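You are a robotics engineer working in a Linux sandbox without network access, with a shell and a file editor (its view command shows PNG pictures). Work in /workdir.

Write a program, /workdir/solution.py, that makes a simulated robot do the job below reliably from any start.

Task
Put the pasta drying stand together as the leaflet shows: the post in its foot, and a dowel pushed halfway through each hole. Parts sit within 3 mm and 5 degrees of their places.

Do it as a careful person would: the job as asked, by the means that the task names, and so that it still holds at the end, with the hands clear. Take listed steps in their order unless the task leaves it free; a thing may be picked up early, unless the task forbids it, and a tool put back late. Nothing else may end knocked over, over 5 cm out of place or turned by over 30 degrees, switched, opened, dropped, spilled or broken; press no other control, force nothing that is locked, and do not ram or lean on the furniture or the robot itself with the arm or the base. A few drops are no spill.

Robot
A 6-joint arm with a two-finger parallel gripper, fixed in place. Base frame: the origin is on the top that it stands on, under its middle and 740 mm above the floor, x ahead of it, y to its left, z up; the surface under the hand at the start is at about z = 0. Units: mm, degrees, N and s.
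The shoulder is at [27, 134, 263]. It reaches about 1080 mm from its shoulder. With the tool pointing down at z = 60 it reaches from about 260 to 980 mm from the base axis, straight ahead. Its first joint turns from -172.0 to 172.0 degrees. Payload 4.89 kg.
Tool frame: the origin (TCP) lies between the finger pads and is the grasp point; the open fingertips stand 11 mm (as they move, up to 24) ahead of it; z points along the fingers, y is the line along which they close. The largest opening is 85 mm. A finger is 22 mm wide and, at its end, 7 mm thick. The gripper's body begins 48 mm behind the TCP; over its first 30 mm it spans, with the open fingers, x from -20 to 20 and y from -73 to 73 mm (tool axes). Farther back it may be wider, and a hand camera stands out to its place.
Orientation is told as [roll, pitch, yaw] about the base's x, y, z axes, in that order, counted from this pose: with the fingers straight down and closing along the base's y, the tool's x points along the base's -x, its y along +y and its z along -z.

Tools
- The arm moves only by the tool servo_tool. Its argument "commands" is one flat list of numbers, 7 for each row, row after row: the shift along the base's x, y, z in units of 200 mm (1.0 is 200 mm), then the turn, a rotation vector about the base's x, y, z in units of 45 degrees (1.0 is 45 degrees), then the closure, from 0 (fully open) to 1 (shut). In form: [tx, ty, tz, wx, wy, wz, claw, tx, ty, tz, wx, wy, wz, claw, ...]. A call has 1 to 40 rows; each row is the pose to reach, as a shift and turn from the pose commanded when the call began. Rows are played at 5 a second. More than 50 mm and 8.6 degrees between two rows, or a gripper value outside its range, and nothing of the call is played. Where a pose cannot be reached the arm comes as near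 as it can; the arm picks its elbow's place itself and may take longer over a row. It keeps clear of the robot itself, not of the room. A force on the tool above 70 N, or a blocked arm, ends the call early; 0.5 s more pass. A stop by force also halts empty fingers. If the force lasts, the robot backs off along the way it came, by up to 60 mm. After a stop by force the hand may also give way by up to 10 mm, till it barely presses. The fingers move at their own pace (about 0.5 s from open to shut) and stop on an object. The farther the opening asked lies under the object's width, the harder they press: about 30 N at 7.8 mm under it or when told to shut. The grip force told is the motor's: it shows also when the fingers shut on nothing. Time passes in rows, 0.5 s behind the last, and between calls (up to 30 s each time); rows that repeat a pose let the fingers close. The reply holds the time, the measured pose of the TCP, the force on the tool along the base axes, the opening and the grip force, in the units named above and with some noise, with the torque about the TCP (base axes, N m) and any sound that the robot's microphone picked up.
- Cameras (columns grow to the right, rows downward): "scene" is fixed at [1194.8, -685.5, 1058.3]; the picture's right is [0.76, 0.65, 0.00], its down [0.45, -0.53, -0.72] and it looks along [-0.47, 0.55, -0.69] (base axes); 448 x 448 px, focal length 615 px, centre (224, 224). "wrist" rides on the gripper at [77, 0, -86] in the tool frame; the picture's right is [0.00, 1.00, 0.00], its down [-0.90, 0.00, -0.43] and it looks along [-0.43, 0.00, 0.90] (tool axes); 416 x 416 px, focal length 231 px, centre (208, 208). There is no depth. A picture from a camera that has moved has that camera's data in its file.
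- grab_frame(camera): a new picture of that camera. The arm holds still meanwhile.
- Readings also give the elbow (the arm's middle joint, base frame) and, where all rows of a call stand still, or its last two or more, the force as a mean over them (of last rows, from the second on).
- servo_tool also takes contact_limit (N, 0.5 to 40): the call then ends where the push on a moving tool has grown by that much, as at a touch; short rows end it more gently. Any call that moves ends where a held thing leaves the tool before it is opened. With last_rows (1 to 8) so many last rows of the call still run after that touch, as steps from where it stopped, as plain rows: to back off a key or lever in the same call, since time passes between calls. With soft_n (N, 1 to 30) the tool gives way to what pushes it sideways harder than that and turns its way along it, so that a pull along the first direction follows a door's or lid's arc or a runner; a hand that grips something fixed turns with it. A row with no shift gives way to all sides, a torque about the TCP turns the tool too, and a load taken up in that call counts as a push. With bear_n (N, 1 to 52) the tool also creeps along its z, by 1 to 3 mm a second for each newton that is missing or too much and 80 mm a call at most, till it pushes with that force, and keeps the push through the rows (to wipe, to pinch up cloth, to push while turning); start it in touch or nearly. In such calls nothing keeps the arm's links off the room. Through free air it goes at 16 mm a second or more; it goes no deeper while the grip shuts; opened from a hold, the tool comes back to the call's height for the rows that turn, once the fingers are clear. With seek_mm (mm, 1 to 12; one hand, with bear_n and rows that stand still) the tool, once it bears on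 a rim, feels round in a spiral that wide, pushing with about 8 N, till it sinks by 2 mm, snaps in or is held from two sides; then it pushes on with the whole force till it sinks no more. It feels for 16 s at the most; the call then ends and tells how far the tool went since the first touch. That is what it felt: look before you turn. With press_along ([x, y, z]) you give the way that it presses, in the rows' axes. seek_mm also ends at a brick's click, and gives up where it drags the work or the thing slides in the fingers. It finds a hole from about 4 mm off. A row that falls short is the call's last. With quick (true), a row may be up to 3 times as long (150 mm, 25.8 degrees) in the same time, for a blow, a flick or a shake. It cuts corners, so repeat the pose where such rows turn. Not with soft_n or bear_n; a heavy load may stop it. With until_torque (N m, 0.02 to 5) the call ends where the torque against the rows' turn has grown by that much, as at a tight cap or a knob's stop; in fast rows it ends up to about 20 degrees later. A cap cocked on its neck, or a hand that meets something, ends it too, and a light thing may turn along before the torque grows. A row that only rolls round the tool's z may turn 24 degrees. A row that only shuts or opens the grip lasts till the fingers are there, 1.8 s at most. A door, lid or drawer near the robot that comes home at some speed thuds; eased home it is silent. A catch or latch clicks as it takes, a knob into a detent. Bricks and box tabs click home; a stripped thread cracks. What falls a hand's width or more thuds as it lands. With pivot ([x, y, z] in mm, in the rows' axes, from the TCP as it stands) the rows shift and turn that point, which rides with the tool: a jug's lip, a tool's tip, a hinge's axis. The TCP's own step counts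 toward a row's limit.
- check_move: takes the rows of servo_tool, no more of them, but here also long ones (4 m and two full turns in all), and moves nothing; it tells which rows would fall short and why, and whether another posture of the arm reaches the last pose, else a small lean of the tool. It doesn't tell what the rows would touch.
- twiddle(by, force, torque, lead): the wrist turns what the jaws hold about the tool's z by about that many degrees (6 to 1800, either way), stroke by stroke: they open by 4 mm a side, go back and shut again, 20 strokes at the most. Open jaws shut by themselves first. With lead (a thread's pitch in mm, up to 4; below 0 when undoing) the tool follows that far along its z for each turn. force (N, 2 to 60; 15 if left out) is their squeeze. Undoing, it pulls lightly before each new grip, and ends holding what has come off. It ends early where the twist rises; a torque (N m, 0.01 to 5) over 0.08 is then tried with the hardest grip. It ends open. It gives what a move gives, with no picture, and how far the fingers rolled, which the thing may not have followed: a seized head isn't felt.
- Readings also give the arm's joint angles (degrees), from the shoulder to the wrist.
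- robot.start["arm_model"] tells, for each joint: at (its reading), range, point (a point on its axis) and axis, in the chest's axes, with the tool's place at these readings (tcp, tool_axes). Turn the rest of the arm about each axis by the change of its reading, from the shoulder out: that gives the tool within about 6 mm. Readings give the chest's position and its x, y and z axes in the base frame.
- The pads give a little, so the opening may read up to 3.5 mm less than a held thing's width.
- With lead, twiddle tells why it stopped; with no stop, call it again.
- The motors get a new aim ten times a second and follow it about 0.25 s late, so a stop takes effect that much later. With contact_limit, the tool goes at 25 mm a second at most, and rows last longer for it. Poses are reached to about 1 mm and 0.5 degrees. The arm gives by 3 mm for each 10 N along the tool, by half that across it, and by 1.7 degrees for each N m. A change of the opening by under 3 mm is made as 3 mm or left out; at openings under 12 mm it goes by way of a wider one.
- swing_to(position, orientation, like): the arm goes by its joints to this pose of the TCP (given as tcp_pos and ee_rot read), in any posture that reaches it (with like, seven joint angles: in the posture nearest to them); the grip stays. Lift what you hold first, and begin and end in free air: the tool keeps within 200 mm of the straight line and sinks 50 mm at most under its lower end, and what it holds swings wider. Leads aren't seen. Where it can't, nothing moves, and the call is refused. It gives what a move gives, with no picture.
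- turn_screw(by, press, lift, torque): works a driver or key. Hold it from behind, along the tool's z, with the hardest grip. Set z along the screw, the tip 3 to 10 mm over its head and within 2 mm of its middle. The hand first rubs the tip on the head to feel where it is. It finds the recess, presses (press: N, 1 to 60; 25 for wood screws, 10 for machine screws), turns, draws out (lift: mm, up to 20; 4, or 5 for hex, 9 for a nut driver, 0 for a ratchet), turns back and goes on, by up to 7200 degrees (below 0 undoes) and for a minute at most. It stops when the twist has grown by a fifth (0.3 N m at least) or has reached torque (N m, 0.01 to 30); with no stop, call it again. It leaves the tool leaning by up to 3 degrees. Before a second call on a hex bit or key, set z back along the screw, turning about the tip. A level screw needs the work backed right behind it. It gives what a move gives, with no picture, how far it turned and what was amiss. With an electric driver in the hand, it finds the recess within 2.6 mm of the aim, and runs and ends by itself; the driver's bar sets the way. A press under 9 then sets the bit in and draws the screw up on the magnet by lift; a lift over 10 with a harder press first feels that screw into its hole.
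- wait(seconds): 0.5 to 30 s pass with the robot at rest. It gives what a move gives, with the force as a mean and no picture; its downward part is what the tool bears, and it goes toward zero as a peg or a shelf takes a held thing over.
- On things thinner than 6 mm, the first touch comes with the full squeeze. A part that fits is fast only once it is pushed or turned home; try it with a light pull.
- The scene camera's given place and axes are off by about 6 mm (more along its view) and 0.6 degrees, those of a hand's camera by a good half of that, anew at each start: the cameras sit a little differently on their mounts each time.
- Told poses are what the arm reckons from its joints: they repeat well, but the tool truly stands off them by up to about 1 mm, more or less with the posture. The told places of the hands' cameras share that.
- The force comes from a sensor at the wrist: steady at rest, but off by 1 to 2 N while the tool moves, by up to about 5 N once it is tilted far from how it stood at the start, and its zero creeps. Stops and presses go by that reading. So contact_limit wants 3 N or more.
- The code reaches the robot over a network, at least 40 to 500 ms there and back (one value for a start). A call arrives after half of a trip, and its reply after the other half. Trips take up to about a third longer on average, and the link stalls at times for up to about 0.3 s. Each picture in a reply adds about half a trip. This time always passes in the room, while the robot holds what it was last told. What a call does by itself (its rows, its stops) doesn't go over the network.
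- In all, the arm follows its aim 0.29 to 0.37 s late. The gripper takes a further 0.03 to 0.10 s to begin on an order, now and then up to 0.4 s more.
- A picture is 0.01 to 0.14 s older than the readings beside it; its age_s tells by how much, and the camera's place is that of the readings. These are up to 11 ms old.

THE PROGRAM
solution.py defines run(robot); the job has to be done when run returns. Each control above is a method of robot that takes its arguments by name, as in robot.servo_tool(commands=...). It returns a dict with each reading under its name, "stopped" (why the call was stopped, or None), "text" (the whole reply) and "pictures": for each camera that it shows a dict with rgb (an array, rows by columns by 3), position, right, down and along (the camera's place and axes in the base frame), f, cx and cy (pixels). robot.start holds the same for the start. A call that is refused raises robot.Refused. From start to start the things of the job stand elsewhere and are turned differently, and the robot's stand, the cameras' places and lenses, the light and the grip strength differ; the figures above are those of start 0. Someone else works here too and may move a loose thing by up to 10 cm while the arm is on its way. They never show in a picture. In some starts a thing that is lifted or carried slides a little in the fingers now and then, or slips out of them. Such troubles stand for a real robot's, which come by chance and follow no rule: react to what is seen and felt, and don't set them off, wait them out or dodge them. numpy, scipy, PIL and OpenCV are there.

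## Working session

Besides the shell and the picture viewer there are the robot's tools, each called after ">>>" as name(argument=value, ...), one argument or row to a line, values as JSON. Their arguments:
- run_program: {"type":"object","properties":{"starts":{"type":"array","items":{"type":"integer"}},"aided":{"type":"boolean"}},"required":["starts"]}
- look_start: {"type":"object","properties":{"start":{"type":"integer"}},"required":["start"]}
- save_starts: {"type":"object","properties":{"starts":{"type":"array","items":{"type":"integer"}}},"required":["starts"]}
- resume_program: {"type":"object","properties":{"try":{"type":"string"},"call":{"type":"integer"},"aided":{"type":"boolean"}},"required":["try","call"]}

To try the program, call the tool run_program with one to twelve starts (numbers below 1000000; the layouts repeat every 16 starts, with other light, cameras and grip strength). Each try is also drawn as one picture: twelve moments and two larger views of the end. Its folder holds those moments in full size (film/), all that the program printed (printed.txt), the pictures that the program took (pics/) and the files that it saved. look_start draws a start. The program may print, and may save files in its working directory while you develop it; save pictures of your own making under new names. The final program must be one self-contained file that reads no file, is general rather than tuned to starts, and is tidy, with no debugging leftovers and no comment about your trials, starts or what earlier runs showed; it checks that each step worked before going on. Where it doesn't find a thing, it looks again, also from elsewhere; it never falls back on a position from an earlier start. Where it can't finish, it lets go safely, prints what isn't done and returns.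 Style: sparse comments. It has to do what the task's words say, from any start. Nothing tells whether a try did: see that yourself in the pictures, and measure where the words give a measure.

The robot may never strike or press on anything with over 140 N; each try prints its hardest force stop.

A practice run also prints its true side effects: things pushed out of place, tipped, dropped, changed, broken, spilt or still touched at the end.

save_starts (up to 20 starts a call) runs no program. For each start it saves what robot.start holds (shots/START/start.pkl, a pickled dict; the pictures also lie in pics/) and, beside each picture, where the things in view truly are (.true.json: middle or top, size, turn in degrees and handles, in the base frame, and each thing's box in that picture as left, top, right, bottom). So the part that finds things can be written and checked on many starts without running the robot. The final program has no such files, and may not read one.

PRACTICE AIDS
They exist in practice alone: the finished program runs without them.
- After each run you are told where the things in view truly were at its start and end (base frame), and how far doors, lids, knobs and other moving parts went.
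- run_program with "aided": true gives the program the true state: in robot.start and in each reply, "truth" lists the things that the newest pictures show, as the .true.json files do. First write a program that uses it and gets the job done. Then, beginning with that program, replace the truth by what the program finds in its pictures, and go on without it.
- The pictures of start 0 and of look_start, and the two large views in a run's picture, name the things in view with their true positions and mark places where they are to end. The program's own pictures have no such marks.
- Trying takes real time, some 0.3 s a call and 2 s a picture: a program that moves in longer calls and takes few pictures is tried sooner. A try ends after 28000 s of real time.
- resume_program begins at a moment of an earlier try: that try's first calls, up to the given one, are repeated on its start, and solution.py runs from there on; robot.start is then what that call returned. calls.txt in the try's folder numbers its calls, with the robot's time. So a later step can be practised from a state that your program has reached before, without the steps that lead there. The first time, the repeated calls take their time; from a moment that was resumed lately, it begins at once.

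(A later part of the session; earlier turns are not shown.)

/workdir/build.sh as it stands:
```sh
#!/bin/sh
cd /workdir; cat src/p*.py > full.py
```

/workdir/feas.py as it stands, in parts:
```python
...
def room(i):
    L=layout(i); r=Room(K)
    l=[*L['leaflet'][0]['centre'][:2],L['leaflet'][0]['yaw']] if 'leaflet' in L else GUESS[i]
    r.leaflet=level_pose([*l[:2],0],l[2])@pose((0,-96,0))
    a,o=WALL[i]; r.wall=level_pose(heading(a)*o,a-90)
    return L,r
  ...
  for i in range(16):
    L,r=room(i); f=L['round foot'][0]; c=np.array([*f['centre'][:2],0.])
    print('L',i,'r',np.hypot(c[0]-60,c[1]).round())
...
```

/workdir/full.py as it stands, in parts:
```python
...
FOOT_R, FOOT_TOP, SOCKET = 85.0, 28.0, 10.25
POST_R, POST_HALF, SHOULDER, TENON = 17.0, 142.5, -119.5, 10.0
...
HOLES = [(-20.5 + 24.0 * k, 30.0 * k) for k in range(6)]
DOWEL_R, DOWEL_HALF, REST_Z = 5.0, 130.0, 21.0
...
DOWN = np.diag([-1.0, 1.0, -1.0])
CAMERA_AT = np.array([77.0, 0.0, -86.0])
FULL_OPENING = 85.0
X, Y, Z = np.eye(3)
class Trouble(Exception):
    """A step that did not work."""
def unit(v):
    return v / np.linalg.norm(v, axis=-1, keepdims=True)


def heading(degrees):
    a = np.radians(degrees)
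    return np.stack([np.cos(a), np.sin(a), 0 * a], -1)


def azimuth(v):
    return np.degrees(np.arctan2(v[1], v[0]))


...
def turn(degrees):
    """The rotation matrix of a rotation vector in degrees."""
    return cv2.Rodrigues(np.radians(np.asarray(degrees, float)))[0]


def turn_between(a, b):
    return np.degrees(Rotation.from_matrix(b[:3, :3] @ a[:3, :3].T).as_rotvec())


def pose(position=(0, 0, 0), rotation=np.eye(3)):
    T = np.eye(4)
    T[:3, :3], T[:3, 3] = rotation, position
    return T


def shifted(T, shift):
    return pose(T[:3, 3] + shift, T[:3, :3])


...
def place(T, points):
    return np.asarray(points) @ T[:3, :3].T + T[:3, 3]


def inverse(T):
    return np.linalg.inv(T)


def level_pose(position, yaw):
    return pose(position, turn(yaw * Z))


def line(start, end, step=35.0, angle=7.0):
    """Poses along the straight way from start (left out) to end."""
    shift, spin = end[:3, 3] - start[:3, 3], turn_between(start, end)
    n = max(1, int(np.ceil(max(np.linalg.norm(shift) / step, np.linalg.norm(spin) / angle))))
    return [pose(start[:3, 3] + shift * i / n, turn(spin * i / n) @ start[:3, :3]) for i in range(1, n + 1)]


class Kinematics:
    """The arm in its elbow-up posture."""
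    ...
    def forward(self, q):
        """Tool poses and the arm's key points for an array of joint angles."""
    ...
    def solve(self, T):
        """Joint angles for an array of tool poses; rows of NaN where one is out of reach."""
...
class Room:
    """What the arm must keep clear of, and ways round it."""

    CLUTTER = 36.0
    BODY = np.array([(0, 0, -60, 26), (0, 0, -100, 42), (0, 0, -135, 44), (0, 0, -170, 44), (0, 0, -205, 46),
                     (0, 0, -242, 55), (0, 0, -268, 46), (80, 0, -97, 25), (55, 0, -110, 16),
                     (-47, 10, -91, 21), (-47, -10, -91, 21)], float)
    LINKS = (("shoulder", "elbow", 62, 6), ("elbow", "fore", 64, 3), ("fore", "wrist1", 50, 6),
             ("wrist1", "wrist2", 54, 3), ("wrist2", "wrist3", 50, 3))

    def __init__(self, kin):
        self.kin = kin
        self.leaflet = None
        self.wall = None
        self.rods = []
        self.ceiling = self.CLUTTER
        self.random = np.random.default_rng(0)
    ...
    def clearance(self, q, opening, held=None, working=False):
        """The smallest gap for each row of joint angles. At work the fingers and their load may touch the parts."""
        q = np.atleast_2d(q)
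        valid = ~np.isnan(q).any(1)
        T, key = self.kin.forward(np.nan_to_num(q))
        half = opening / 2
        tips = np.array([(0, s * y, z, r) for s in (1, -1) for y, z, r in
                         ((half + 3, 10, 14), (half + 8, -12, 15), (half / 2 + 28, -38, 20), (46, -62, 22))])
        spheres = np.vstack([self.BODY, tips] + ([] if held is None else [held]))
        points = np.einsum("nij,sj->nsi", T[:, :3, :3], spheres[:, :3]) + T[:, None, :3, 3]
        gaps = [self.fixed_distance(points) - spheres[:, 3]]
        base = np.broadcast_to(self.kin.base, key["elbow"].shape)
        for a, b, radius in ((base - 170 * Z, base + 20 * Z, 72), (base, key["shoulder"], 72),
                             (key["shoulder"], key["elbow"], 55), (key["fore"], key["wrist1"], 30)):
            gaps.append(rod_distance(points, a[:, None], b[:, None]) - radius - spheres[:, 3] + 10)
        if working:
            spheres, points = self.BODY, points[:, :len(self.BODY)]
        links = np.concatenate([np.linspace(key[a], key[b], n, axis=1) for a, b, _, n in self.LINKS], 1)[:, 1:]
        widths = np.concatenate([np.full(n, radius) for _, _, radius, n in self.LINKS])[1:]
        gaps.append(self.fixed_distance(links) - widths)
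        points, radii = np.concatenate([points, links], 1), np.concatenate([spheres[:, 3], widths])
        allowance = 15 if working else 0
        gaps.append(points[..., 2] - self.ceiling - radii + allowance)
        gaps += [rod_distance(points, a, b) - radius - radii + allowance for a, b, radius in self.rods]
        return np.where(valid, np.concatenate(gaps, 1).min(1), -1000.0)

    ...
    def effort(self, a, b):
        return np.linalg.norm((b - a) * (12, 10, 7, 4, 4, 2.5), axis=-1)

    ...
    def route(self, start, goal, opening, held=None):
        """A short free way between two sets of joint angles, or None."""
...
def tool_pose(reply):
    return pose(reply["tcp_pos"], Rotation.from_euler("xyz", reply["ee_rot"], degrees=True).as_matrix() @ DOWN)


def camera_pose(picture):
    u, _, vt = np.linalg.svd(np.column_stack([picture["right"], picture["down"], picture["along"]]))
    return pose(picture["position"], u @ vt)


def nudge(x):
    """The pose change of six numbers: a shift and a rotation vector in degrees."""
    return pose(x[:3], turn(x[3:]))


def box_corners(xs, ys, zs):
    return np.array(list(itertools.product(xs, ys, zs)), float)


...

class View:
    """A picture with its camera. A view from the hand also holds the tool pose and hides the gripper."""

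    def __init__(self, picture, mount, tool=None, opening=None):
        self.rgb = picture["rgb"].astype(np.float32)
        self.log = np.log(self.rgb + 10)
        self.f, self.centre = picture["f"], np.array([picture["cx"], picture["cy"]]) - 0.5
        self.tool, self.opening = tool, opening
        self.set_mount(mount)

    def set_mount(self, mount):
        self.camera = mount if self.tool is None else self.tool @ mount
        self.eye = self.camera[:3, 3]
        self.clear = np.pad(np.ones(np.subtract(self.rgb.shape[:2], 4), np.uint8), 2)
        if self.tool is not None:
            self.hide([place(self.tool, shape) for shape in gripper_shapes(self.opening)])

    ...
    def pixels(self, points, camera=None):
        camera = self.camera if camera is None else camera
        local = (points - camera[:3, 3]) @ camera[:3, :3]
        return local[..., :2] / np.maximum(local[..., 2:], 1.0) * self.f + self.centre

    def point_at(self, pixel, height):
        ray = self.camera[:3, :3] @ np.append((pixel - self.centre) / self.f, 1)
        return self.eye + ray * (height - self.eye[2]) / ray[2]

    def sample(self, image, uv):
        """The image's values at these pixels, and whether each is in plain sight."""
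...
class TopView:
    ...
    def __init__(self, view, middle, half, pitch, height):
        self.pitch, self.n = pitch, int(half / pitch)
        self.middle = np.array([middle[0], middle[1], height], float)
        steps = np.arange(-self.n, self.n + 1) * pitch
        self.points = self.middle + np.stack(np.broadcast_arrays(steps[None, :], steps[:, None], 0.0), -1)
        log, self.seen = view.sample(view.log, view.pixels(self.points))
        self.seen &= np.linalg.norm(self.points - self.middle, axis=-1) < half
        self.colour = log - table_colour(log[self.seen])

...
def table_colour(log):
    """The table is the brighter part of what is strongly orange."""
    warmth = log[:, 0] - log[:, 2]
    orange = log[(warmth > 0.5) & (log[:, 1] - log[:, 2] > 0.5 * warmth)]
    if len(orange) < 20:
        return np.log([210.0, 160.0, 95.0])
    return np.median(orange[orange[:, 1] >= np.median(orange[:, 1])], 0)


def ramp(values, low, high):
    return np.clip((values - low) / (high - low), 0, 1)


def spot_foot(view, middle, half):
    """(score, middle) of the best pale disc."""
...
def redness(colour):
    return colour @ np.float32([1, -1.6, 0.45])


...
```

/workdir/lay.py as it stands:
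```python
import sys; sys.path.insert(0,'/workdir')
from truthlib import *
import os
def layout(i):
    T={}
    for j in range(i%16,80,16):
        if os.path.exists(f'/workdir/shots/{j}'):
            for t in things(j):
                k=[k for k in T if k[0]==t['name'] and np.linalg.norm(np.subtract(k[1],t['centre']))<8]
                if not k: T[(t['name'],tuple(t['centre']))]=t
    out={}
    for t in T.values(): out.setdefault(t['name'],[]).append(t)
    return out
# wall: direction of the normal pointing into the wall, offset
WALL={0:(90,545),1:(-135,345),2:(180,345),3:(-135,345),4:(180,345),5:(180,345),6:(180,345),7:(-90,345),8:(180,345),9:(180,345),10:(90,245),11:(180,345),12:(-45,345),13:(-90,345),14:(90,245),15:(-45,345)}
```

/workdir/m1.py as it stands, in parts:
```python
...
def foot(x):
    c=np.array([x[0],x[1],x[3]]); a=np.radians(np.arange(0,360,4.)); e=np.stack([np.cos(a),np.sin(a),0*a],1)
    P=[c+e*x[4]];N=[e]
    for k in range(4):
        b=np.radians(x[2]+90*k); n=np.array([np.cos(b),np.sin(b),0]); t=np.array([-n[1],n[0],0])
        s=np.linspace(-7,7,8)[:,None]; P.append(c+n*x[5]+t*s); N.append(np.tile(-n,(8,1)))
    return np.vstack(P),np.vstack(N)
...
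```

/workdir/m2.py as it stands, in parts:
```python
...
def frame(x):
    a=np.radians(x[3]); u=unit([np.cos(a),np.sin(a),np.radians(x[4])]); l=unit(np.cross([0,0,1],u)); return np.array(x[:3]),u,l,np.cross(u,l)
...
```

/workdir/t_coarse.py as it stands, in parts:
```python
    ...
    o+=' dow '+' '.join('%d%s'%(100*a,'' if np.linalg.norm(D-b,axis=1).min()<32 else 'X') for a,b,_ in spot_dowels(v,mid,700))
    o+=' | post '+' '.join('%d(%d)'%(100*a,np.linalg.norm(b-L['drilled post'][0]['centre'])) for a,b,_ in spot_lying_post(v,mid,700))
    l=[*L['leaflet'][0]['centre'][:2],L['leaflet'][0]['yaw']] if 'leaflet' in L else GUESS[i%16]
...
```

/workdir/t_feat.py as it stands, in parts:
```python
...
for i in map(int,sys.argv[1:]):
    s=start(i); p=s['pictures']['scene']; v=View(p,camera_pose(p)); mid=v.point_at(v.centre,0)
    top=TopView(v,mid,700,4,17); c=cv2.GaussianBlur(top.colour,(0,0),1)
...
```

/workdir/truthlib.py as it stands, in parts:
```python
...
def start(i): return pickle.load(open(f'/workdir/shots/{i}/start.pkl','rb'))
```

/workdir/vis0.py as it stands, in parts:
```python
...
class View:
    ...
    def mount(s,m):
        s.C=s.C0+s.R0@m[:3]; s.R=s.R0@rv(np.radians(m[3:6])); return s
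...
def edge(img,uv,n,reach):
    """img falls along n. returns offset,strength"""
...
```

View /workdir/view/a.png

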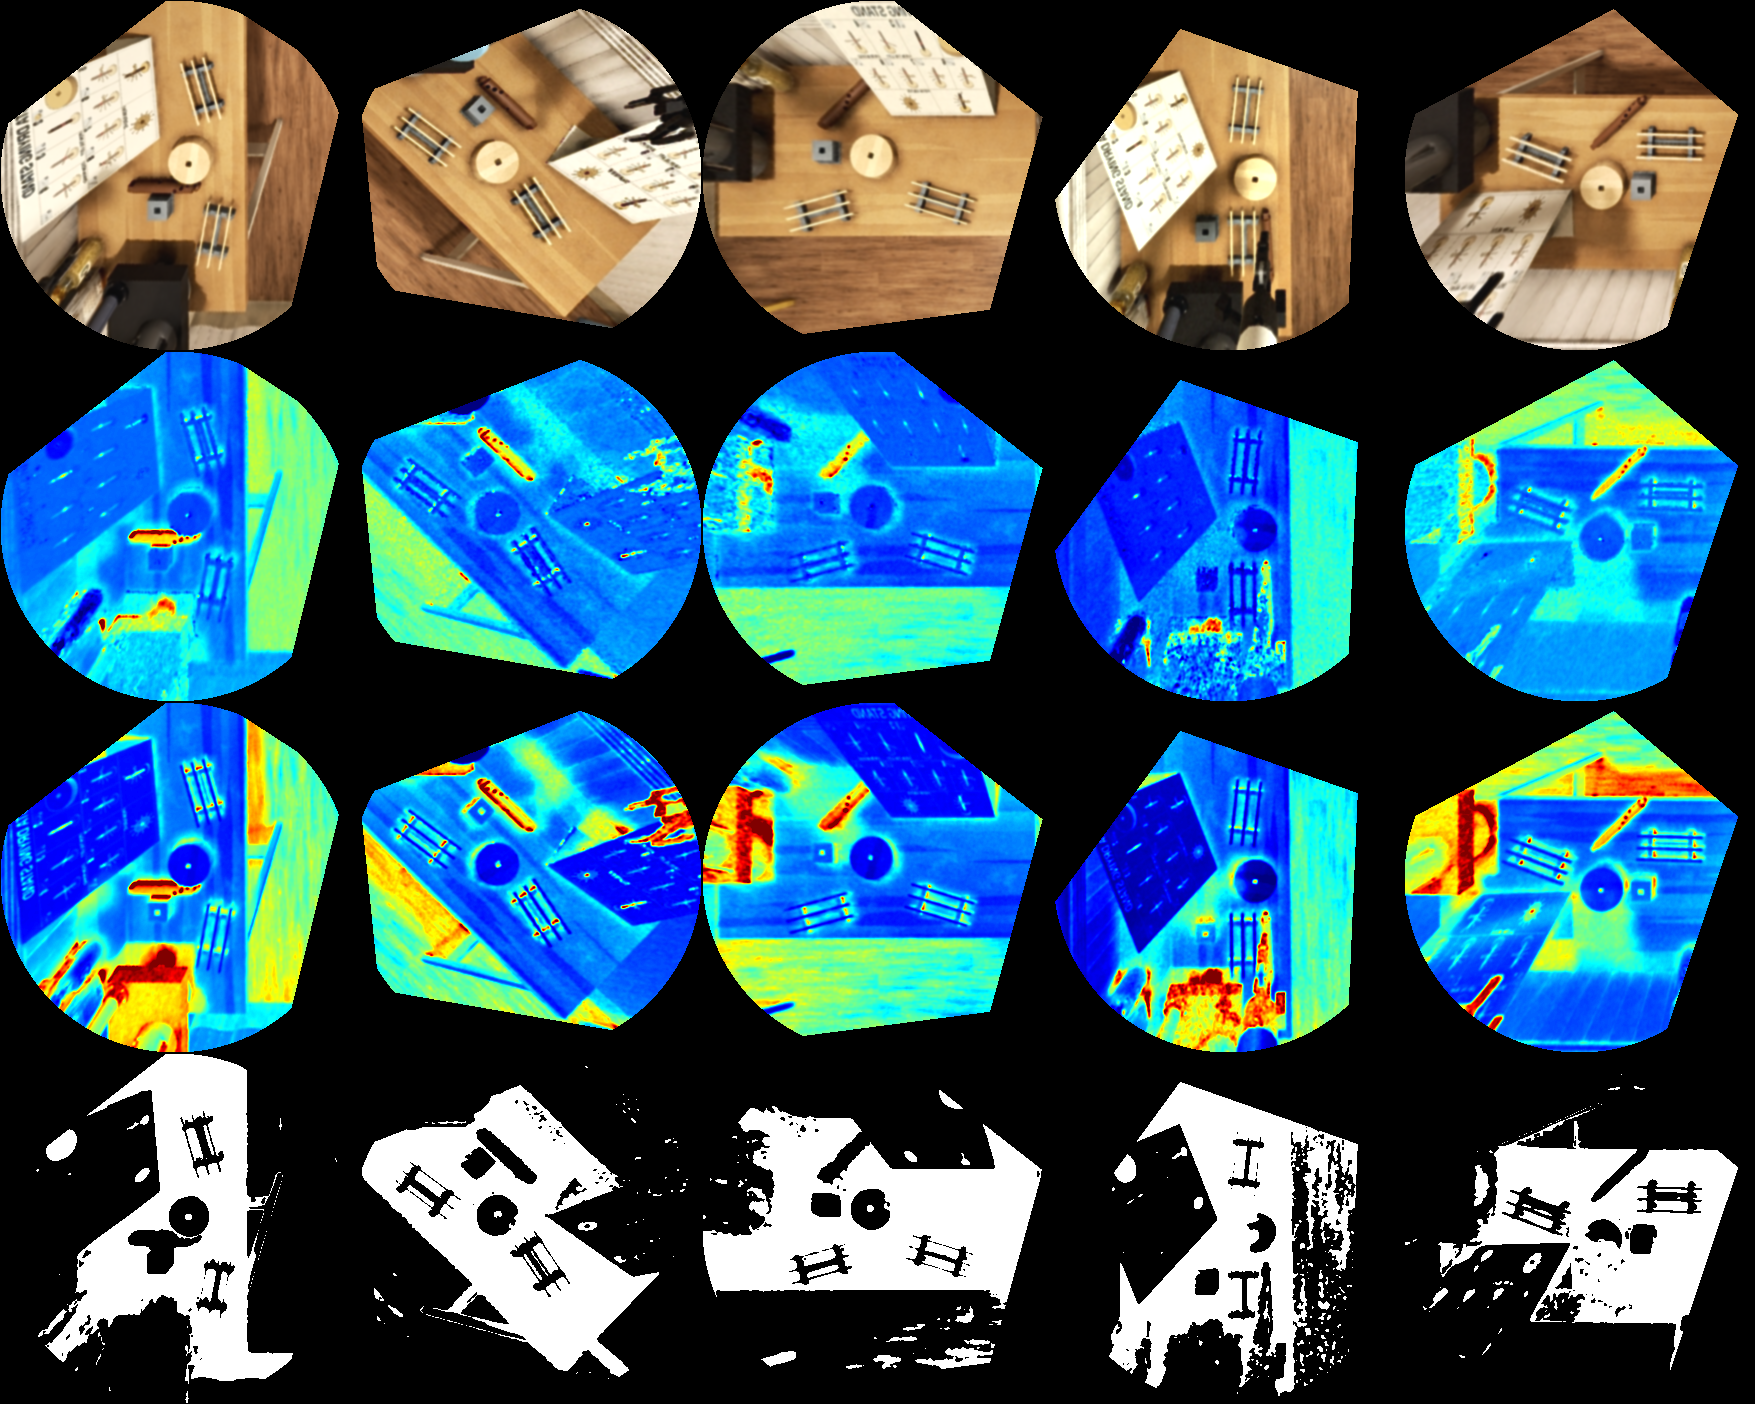

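```bash
cd /workdir; cat > src/p5_fit.py <<'E'
def lathe(*profile):
    """Points of a turned shape round the z axis, from (height, radius) pairs."""
    return np.vstack([heading(np.arange(0, 360, 7.5)) * radius + height * Z for height, radius in profile])


def hole_pose(k):
    """A hole's frame in the post's: origin on the post's axis, x along the hole."""
    return level_pose(HOLES[k][0] * Z, HOLES[k][1])


class Model:
    """A part as convex solids, whose joint outline is seen, and openings (rim points, facing) in it."""

    def __init__(self, solids, openings=(), contrast=None):
        self.solids, self.openings, self.contrast = solids, openings, contrast

    def outline(self, view, T):
        """Points of the part's edges in its own frame, and their normals in the picture, away from the wood."""
        eye = place(inverse(T), view.eye)
        rims = [rim for rim, facing in self.openings if unit(eye - rim.mean(0)) @ facing > 0.55]
        hulls, points, normals = [], [], []
        for i, shape in enumerate(self.solids + rims):
            solid = i < len(self.solids)
            uv = np.clip(view.pixels(place(T, shape)), -5000, 5000)
            order = cv2.convexHull(uv.astype(np.float32), returnPoints=False)[:, 0]
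            hulls.append(uv[order].astype(np.float32))
            ring = np.append(order, order[0])
            sides = np.diff(uv[ring], axis=0)
            lengths = np.append(0, np.cumsum(np.linalg.norm(sides, axis=1)))
            at = np.linspace(0, lengths[-1], int(np.clip(lengths[-1] / (3 if solid else 2), 12, 400)), endpoint=False)
            normal = unit(sides[np.searchsorted(lengths, at, "right") - 1][:, ::-1] * (1, -1) + 1e-9)
            points.append(np.column_stack([np.interp(at, lengths, column) for column in shape[ring].T]))
            normals.append(normal if solid else -normal)
        for i, j in itertools.permutations(range(len(self.solids)), 2):
            bare = [cv2.pointPolygonTest(hulls[j], tuple(uv), True) < -1.5 for uv in view.pixels(place(T, points[i]))]
            points[i], normals[i] = points[i][bare], normals[i][bare]
        return np.vstack(points), np.vstack(normals)

    def edges(self, view, T, reach):
        """Outline points in plain sight, the edge found near each, its normal and whether it is a clear one."""
        points, normals = self.outline(view, T)
        uv = view.pixels(place(T, points))
        steps = np.arange(-reach - 1.5, reach + 1.51, 0.5)
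        across = uv[:, None] + normals[:, None] * steps[:, None]
        along = normals[:, None, ::-1] * (0.7, -0.7)
        profile, seen = view.sample(view.rgb, np.stack([across - along, across, across + along]))
        keep = seen.all((0, 2))
        profile = profile.mean(0)[keep]
        strength, steps = self.contrast(view, profile[:, :-4], profile[:, 4:]), steps[2:-2]
        best = np.argmax((strength * np.exp(-0.25 * (steps / reach) ** 2))[:, 1:-1], 1) + 1
        before, peak, after = (strength[np.arange(len(best)), best + i] for i in (-1, 0, 1))
        offset = steps[best] + 0.25 * np.clip((before - after) / np.minimum(before - 2 * peak + after, -1e-6), -2, 2)
        return points[keep], uv[keep] + normals[keep] * offset[:, None], normals[keep], peak > 1


def paler(view, inside, outside):
    weights = np.float32([0.1, 0.35, 0.55])
    return (inside - outside) @ weights / (4 + 0.03 * np.mean(inside @ weights if inside.size else 0))


def unlike(view, inside, outside):
    return np.linalg.norm(inside - outside, axis=-1) / 14


def off_the_post(view, inside, outside):
    """A change of colour with the post's dark red on its inner side."""
    colour = np.log(inside.astype(np.float32) + 10) - view.table
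    own = ramp(redness(colour), 0.05, 0.2)
    return unlike(view, inside, outside) * (0.2 + 0.8 * own)


def square(half, height):
    return box_corners((-half, half), (-half, half), (height,))


def bore_rims():
    rim = lathe((14.6, 5.4))
    return [(place(T, rim), T[:3, 2]) for k in range(len(HOLES)) for side in (90, -90)
            for T in [hole_pose(k) @ pose(rotation=turn(side * Y))]]


POST_TRUNK = lathe((SHOULDER, POST_R), (117.5, POST_R), (122, 7))
POST_KNOB = lathe((122, 7), (132, 12), (POST_HALF, 7))
POST_TENON = np.vstack([square(TENON, SHOULDER), square(TENON, 2 - POST_HALF), square(TENON - 2, -POST_HALF)])
POST = Model([POST_TRUNK, POST_KNOB, POST_TENON], bore_rims(), off_the_post)
SEATED_POST = Model([POST_TRUNK, POST_KNOB], bore_rims(), off_the_post)
DISC = Model([lathe((FOOT_TOP - 1.5, FOOT_R))], contrast=paler)
FOOT = Model(DISC.solids, [(square(SOCKET + 0.5, FOOT_TOP - 1), Z)], paler)
DOWEL_SHAPE = lathe((-DOWEL_HALF, 4), (1.2 - DOWEL_HALF, DOWEL_R), (DOWEL_HALF - 1.2, DOWEL_R), (DOWEL_HALF, 4))
DOWEL = Model([DOWEL_SHAPE], contrast=paler)
LEAFLET = Model([np.array([(x, y, z) for x in (-210, 210) for y, z in ((0, 0), (156, 265))], float)], contrast=paler)


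def misfits(view, T, found, camera=None):
    points, uv, normals, _ = found
    return np.sum((view.pixels(place(T, points), camera) - uv) * normals, 1)


def fit(model, views, T, frame, spread, reaches=(5, 3, 2)):
    """Moves pose T onto the edges in the views. spread: how far it may be off along and about the axes of frame.
    Returns the pose and the share of the visible outline that lies on an edge."""
    spread, local = np.append(spread, 0.2), inverse(frame) @ T
    x = np.zeros(7)

    def moved(x):
        return frame @ nudge(x[:6] * spread[:6]) @ local

    for reach in reaches:
        found = [model.edges(view, moved(x), reach) for view in views]

        def errors(x):
            return np.concatenate([misfits(view, moved(x), f) + x[6] * spread[6] for view, f in zip(views, found)])

        good = np.concatenate([f[3] for f in found])
        if good.sum() < 10:
            return T, 0.0
        scale = 0.25 * reach

        def softened(x):
            e = errors(x)[good] / scale
            return np.append(np.sign(e) * np.sqrt(np.log1p(e * e)) * scale, 0.7 * x)

        x = least_squares(softened, x, diff_step=1e-3, max_nfev=12).x
    return moved(x), float(np.mean(good & (np.abs(errors(x)) < 1)))


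E
python3 - <<'E'
s=open('/workdir/src/p3_view.py').read()
s=s.replace("""        self.tool, self.opening = tool, opening
        self.set_mount(mount)
""","""        self.tool, self.opening = tool, opening
        self.set_mount(mount)
        self.table = table_colour(self.log[::3, ::3][self.clear[::3, ::3] > 0])
""")
s=s.replace("self.colour = log - table_colour(log[self.seen])","self.colour = log - view.table")
s=s.replace("""    orange = log[(warmth > 0.5) & (log[:, 1] - log[:, 2] > 0.5 * warmth)]
    if len(orange) < 20:
        return np.log([210.0, 160.0, 95.0])
""","""    orange = log[(warmth > 0.5) & (log[:, 1] - log[:, 2] > 0.55 * warmth)]
    if len(orange) < 20:
        return np.log(np.float32([210, 160, 95]))
""")
open('/workdir/src/p3_view.py','w').write(s)
E
./build.sh; cat > dbg.py <<'E'
from full import *
import pickle
np.set_printoptions(precision=2,suppress=True,linewidth=220)
def draw(view,items,scale=2,gamma=.7,crop=None,reach=2):
    im=cv2.resize((255*(view.rgb[...,::-1]/255)**gamma).astype(np.uint8),None,fx=scale,fy=scale,interpolation=cv2.INTER_CUBIC)
    cs,_=cv2.findContours(cv2.resize(view.clear,None,fx=scale,fy=scale,interpolation=cv2.INTER_NEAREST),cv2.RETR_LIST,cv2.CHAIN_APPROX_SIMPLE); cv2.drawContours(im,cs,-1,(255,255,0),1)
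    for m,T in items:
        P,uv,n,g=m.edges(view,T,reach); q=view.pixels(place(T,P))
        for a,b,ok in zip(q,uv,g):
            a=tuple(np.round((a+.5)*scale-.5).astype(int)); b=tuple(np.round((b+.5)*scale-.5).astype(int))
            cv2.line(im,a,b,(0,0,255) if ok else (0,0,0),1); cv2.circle(im,a,1,(0,255,0) if ok else (255,0,0),-1)
    if crop: im=im[int(crop[1]*scale):int(crop[3]*scale),int(crop[0]*scale):int(crop[2]*scale)]
    return im
def save(ims,cols,name='/workdir/view/a.png'):
    h=max(i.shape[0] for i in ims); w=max(i.shape[1] for i in ims)
    ims=[cv2.copyMakeBorder(i,0,h-i.shape[0],0,w-i.shape[1],0) for i in ims]
    while len(ims)%cols: ims.append(ims[0]*0)
    cv2.imwrite(name,np.vstack([np.hstack(ims[k:k+cols]) for k in range(0,len(ims),cols)]))
def logview(l,mount): return View(l[2],mount,tool_pose(l[1]),l[1]['grip_width'])
def show(T): return np.r_[T[:3,3],azimuth(T[:3,0]),azimuth(T[:3,2]),np.degrees(np.arccos(T[2,2]))]
E
cat >> src/p5_fit.py <<'E'
def fit_mount(views, mount, foot):
    """The hand camera's true place on the tool and the foot's pose, from several views of the foot."""
    spread = np.array([6, 6, 6, 1, 1, 1, 20, 20, 0.5, 0.1, 0.1, 10, 0.3])
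    x = np.zeros(13)

    def poses(x):
        return mount @ nudge(x[:6] * spread[:6]), foot @ nudge(x[6:12] * spread[6:12])

    for reach in (12, 8, 5, 3, 2, 2):
        model = FOOT if reach < 6 else DISC
        for view in views:
            view.set_mount(poses(x)[0])
        found = [model.edges(view, poses(x)[1], reach) for view in views]
        good = np.concatenate([f[3] for f in found])

        def errors(x):
            camera, T = poses(x)
            return np.concatenate([misfits(v, T, f, v.tool @ camera) for v, f in zip(views, found)]) + x[12] * spread[12]

        def softened(x):
            e = errors(x)[good] / (0.25 * reach)
            return np.append(np.sign(e) * np.sqrt(np.log1p(e * e)) * 0.25 * reach, 1.5 * x)

        x = least_squares(softened, x, diff_step=1e-3, max_nfev=15).x
    return (*poses(x), float(np.mean(good & (np.abs(errors(x)) < 1))))


E
./build.sh; cat > t_fit.py <<'E'
from dbg import *
import time
L=pickle.load(open('runs/004_start0/log.pkl','rb'))
m0=inverse(tool_pose(L[0][1]))@camera_pose(L[0][2]); m0[:3,3]=CAMERA_AT
V=[logview(l,m0) for l in L[:8]]; t=time.time()
m,F,q=fit_mount(V,m0,level_pose((590,195,0),0)); print(show(F),q,(inverse(m0)@m)[:3,3],turn_between(m0,m),time.time()-t)
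pickle.dump(m,open('m004.pkl','wb'))
ims=[draw(V[i],[(FOOT,F)],1.5) for i in (0,5)]
P=pose((648,-54,17),turn(-44*Z)@turn(90*Y))
V=[logview(l,m) for l in L[8:20]]
best=max(((fit(POST,V[1:5],P@pose(rotation=turn(r*Z)),level_pose(P[:3,3],-44),(5,5,1,20,.3,3))+(r,)) for r in range(0,180,20)),key=lambda a:a[1]); print(show(best[0]),best[1:],time.time()-t)
P=best[0]
for v in V: T,q=fit(POST,[v],P,level_pose(P[:3,3],-44),(5,5,1,20,.3,3)); print(show(T),q)
ims+=[draw(V[i],[(POST,P)],1.5) for i in (1,4,5,10)]
ims+=[draw(logview(l,m),[],1.5) for l in L[25:28]]
save(ims,3)
E
python3 t_fit.py
```

```text
[586.34 197.53  -0.86  -1.04 -41.16   0.07] 0.9018348623853211 [-2.49  4.53 -1.71] [-0.18 -0.19  0.07] 0.2529914379119873
[647.94 -54.32  16.48  46.   -44.01  89.85] (0.7453781512605042, 100) 1.1249029636383057
[648.21 -54.87  17.19  45.88 -44.09  90.56] 0.8803088803088803
[648.08 -54.45  16.7   46.04 -43.95  90.13] 0.8145896656534954
[648.24 -54.84  16.61  46.21 -43.79  90.11] 0.6181229773462783
[648.1  -54.16  16.67  45.56 -44.4   90.41] 0.8421052631578947
[647.88 -54.29  16.9   45.92 -44.08  90.03] 0.7849056603773585
[647.56 -53.82  17.24  45.96 -44.04  90.01] 0.9269662921348315
[645.75 -56.34  19.36  45.98 -44.    90.28] 0.877906976744186
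[649.09 -52.98  18.31  45.96 -44.04  90.1 ] 0.9025641025641026
[644.8  -49.56  19.86  45.71 -44.25  90.26] 0.6929133858267716
[653.3  -56.98  21.17  45.96 -44.11  89.54] 0.8014184397163121
[648.09 -54.14  16.95  46.05 -43.93  90.22] 0.7373737373737373
[648.25 -53.09  17.55  46.38 -43.63  89.9 ] 0.6814814814814815
```

View /workdir/view/a.png

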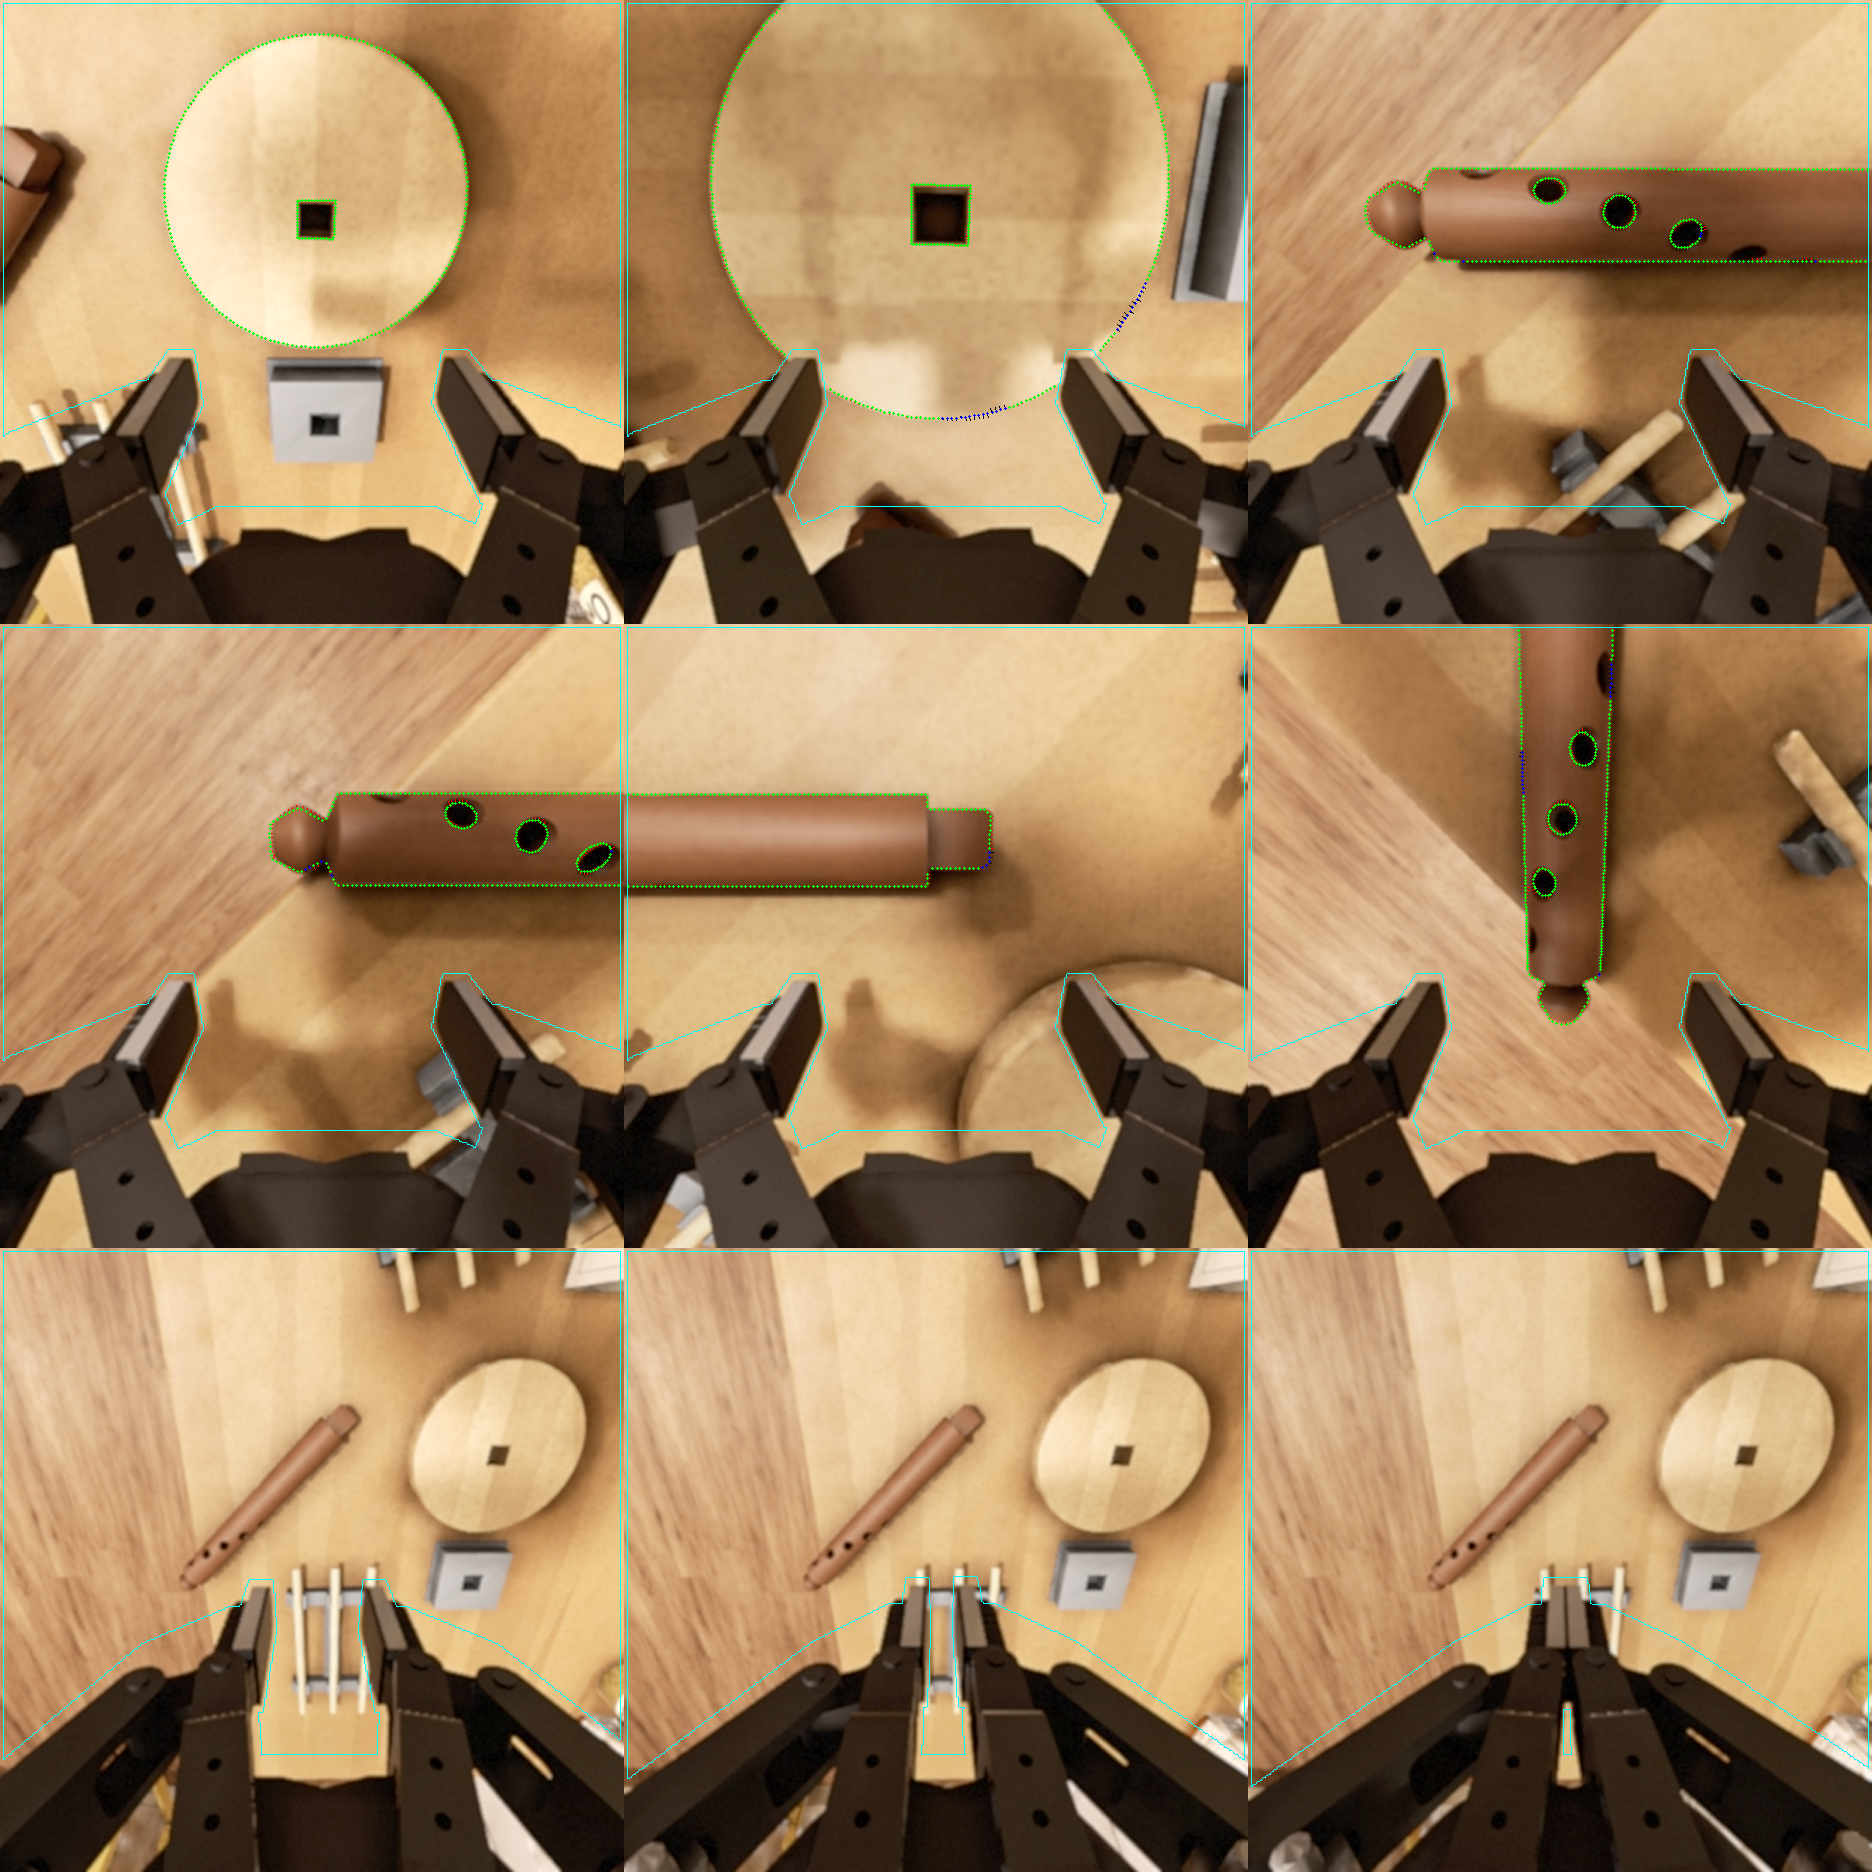

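```bash
cd /workdir; python3 - <<'E'
s=open('src/p3_view.py').read()
a=s.index('    half = opening / 2\n    joint'); b=s.index('class View')
s=s[:a]+'''    half = opening / 2
    joint = -79 + np.sqrt(57.1 ** 2 - (half - 4.9) ** 2)
    pad = box_corners((-11, 11), (half + 0.3, half + 8), (joint + 6, joint + 45))
    heel = box_corners((-14, 14), (half + 5, half + 30), (joint - 14, joint - 2))
    finger = [pad, np.vstack([heel, box_corners((-8, 8), (half + 7, half + 13), (joint + 28,))]),
              np.vstack([box_corners((-19.5, 19.5), (half + 3.5, half + 15), (joint - 6, joint + 3)),
                         box_corners((-19.5, 19.5), (8, 20), (-77,))]),
              np.vstack([heel, box_corners((-14, 14), (20, 66), (-72,))])]
    body = np.vstack([box_corners((-18, 18), (-18, 18), (-55,)), box_corners((-36, 36), (-36, 36), (-80,))])
    return finger + [shape * (1, -1, 1) for shape in finger] + [body]


'''+s[b:]
open('src/p3_view.py','w').write(s)
s=open('src/p5_fit.py').read()
s=s.replace("(122, 7), (132, 12), (POST_HALF, 7)","(122, 7.3), (132, 12.6), (POST_HALF, 7)")
open('src/p5_fit.py','w').write(s)
s=open('src/p2_room.py').read()
s=s.replace('''(("shoulder", "elbow", 62, 6), ("elbow", "fore", 64, 3), ("fore", "wrist1", 50, 6),
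             ("wrist1", "wrist2", 54, 3), ("wrist2", "wrist3", 50, 3))''','''(("shoulder", "elbow", 52, 7), ("elbow", "fore", 62, 3), ("fore", "wrist1", 46, 7),
             ("wrist1", "wrist2", 54, 3), ("wrist2", "wrist3", 48, 3))''')
open('src/p2_room.py','w').write(s)
s=open('src/p0_head.py').read()
s=s.replace("CAMERA_AT = np.array([77.0, 0.0, -86.0])\n","")
open('src/p0_head.py','w').write(s)
E
cat > src/p6_arm.py <<'E'
def hand_turn(yaw, lean, roll=0.0):
    """The tool pointing down, with the camera looking towards yaw, the fingers leaning that way, rolled about it."""
    return turn(yaw * Z) @ turn(roll * X) @ turn(-lean * Y) @ DOWN


class Arm:
    """Moves the tool and takes pictures."""

    def __init__(self, robot):
        self.robot, self.reply = robot, robot.start
        self.kin = Kinematics(robot.start)
        self.room = Room(self.kin)
        self.goal = self.tool
        self.opening = FULL_OPENING
        self.load = None
        self.lens = robot.start["pictures"]["wrist"]
        self.mount = inverse(self.tool) @ camera_pose(self.lens)

    @property
    def tool(self):
        return tool_pose(self.reply)

    @property
    def joints(self):
        return np.delete(self.reply["joint angles"], 2)

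    @property
    def width(self):
        return self.reply["grip_width"]

    def play(self, poses, learn=0.5, **options):
        """Runs through the poses; False if the arm was stopped. learn: how much of a miss to make up for later."""
        poses = list(poses)
        while poses:
            spins = [turn_between(self.goal, T) for T in poses[:40]]
            count = next((i for i, spin in enumerate(spins) if np.linalg.norm(spin) > 150), len(spins))
            rows = [np.r_[(T[:3, 3] - self.goal[:3, 3]) / 200, spin / 45, 1 - self.opening / FULL_OPENING]
                    for T, spin in zip(poses[:count], spins)]
            self.reply = self.robot.servo_tool(commands=[float(v) for v in np.concatenate(rows)], **options)
            self.goal, poses = poses[count - 1], poses[count:]
            miss, twist = self.tool[:3, 3] - self.goal[:3, 3], turn_between(self.goal, self.tool)
            if self.reply["stopped"] or np.linalg.norm(miss) > 8 or np.linalg.norm(twist) > 4:
                self.goal = self.tool
                return False
            if not poses:
                self.goal = pose(self.goal[:3, 3] + learn * miss, turn(learn * twist) @ self.goal[:3, :3])
        return True

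    def slide(self, *corners, step=25.0, **options):
        """Straight moves through the corners."""
        poses = [T for a, b in zip((self.goal,) + corners, corners) for T in line(a, b, step)]
        return self.play(poses + poses[-1:], **options)

    def travel(self, T):
        """A planned move through free air."""
        goal = self.kin.solve(T)[0]
        way = None if np.isnan(goal).any() else self.room.route(self.joints, goal, self.width, self.load)
        if way is None:
            raise Trouble("no free way for the arm")
        step, angle = (42, 7.5) if self.load is None else (28, 5.5)
        fine = np.vstack([np.linspace(a, b, 4, endpoint=False) for a, b in zip(way, way[1:])])
        poses, last, before = [], self.goal, self.goal
        for ahead in list(self.kin.forward(fine)[0]) + [T]:
            if (np.linalg.norm(ahead[:3, 3] - last[:3, 3]) > step
                    or np.linalg.norm(turn_between(last, ahead)) > angle) and before is not last:
                poses += line(last, before, 45, 8)
                last = before
            before = ahead
        if not self.play(poses + line(last, T, 15, 3) + [T]):
            raise Trouble("the arm was stopped on its way (%s)" % self.reply["stopped"])

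    def set_opening(self, opening):
        self.opening = opening
        self.play([self.goal] * 3, learn=0)

    def force(self):
        return np.array(self.reply.get("mean force", self.reply["ft_force"]))

    def look(self):
        self.reply = self.robot.grab_frame(camera="wrist")
        return View(self.reply["pictures"]["wrist"], self.mount, self.tool, self.width)

    def overview(self):
        picture = self.robot.grab_frame(camera="scene")["pictures"]["scene"]
        return View(picture, camera_pose(picture))

    def look_at(self, target, distances, leans=(-10, 5, -25), yaws=np.arange(0, 360, 15), rolls=(0, 15, -15), drop=-0.38):
        """Takes a picture of the target from the handiest free place. Earlier options are preferred."""
        ray = self.mount[:3, :3] @ unit(np.array([0, drop, 1]))
        options, costs = [], []
        for (i, distance), (j, lean), (k, roll), yaw in itertools.product(
                enumerate(distances), enumerate(leans), enumerate(rolls), yaws):
            R = hand_turn(yaw, lean, roll)
            options.append(pose(target - R @ (self.mount[:3, 3] + distance * ray), R))
            costs.append(400 * (i + j + (k > 0)))
        q = self.kin.solve(options)
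        gaps = self.room.clearance(q, self.width, self.load)
        costs = np.where(gaps > 22, costs + self.room.effort(self.joints, q) + 15 * np.maximum(50 - gaps, 0), np.inf)
        for best in np.argsort(costs)[:4]:
            if costs[best] < np.inf and self.room.route(self.joints, q[best], self.width, self.load) is not None:
                self.travel(options[best])
                return self.look()
        return None


E
./build.sh; cat > solution.py <<'E'
import sys; sys.path.insert(0,'/workdir')
from full import *
import feas, pickle
from lay import *
def run(robot):
    arm=Arm(robot); log=[]; f=open('out.txt','w')
    p=robot.start['pictures']['scene']; v=View(p,camera_pose(p)); _,c=spot_foot(v,v.point_at(v.centre,0),700)
    names={t['name']:t for t in robot.start['truth']}
    i=min(range(16),key=lambda i:min(np.linalg.norm(np.subtract(t['centre'],names['round foot']['centre'])) for t in layout(i)['round foot']))
    L,r=feas.room(i); room=arm.room; room.leaflet,room.wall=r.leaflet,r.wall
    def rec(tag,v):
        print(tag,v is not None,arm.joints,arm.tool[:3,3],file=f,flush=True)
        if v is not None: log.append((tag,{k:x for k,x in arm.reply.items() if k!='pictures'},arm.reply['pictures']['wrist'],arm.reply.get('truth')))
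    arm.slide(shifted(arm.goal,(400-arm.goal[2,3])*Z),step=40)
    room.ceiling=300
    sc=robot.grab_frame(camera='scene')['pictures']['scene']
    W=room.wall[:3,:3]
    for x,y in ((250,120),(250,-120),(-250,-120),(-250,120)):
        rec('survey',arm.look_at(c+W@[x,y,0],(600,530,470)))
    rec('leaflet',arm.look_at(place(room.leaflet,[0,0,40]),(520,450),leans=(0,15,-15),yaws=azimuth(room.leaflet[:3,1])+np.array([-30,-15,0,15,30,165,180,195])))
    room.ceiling=36; P=np.array(L['drilled post'][0]['centre'])
    if P[2]>100: room.rods=[(P*(1,1,0),P*(1,1,2),20)]
    y0=azimuth(c-arm.kin.base)
    for dy,lean,d in ((-110,-10,300),(-60,15,230),(-10,-30,260),(40,-10,200),(90,12,280),(130,-10,230)):
        rec('cal',arm.look_at(c+28*Z,(d,d+60,d+130),leans=(lean,-10),yaws=y0+dy+np.array([-15,0,15])))
    for k in range(2):
        if P[2]>100: rec('post',arm.look_at(P+20*Z,(290,350),leans=(25,15,35),yaws=y0+(-45,45)[k]+np.array([-15,0,15,180])))
        else: rec('post',arm.look_at(P,(230,290),leans=((0,-20)[k],-10),yaws=L['drilled post'][0]['yaw']+np.array([-10,0,10,170,180,190])))
    D=np.array([d['centre'] for d in L['dowel']]); D=D[np.argsort(np.linalg.norm(D,axis=1))]
    for d in (D[1],D[-2]): rec('rest',arm.look_at(d,(340,400)))
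    pickle.dump(dict(layout=i,start=robot.start,scene=sc,log=log),open('log.pkl','wb'))
E
```

```text
(no output)
```

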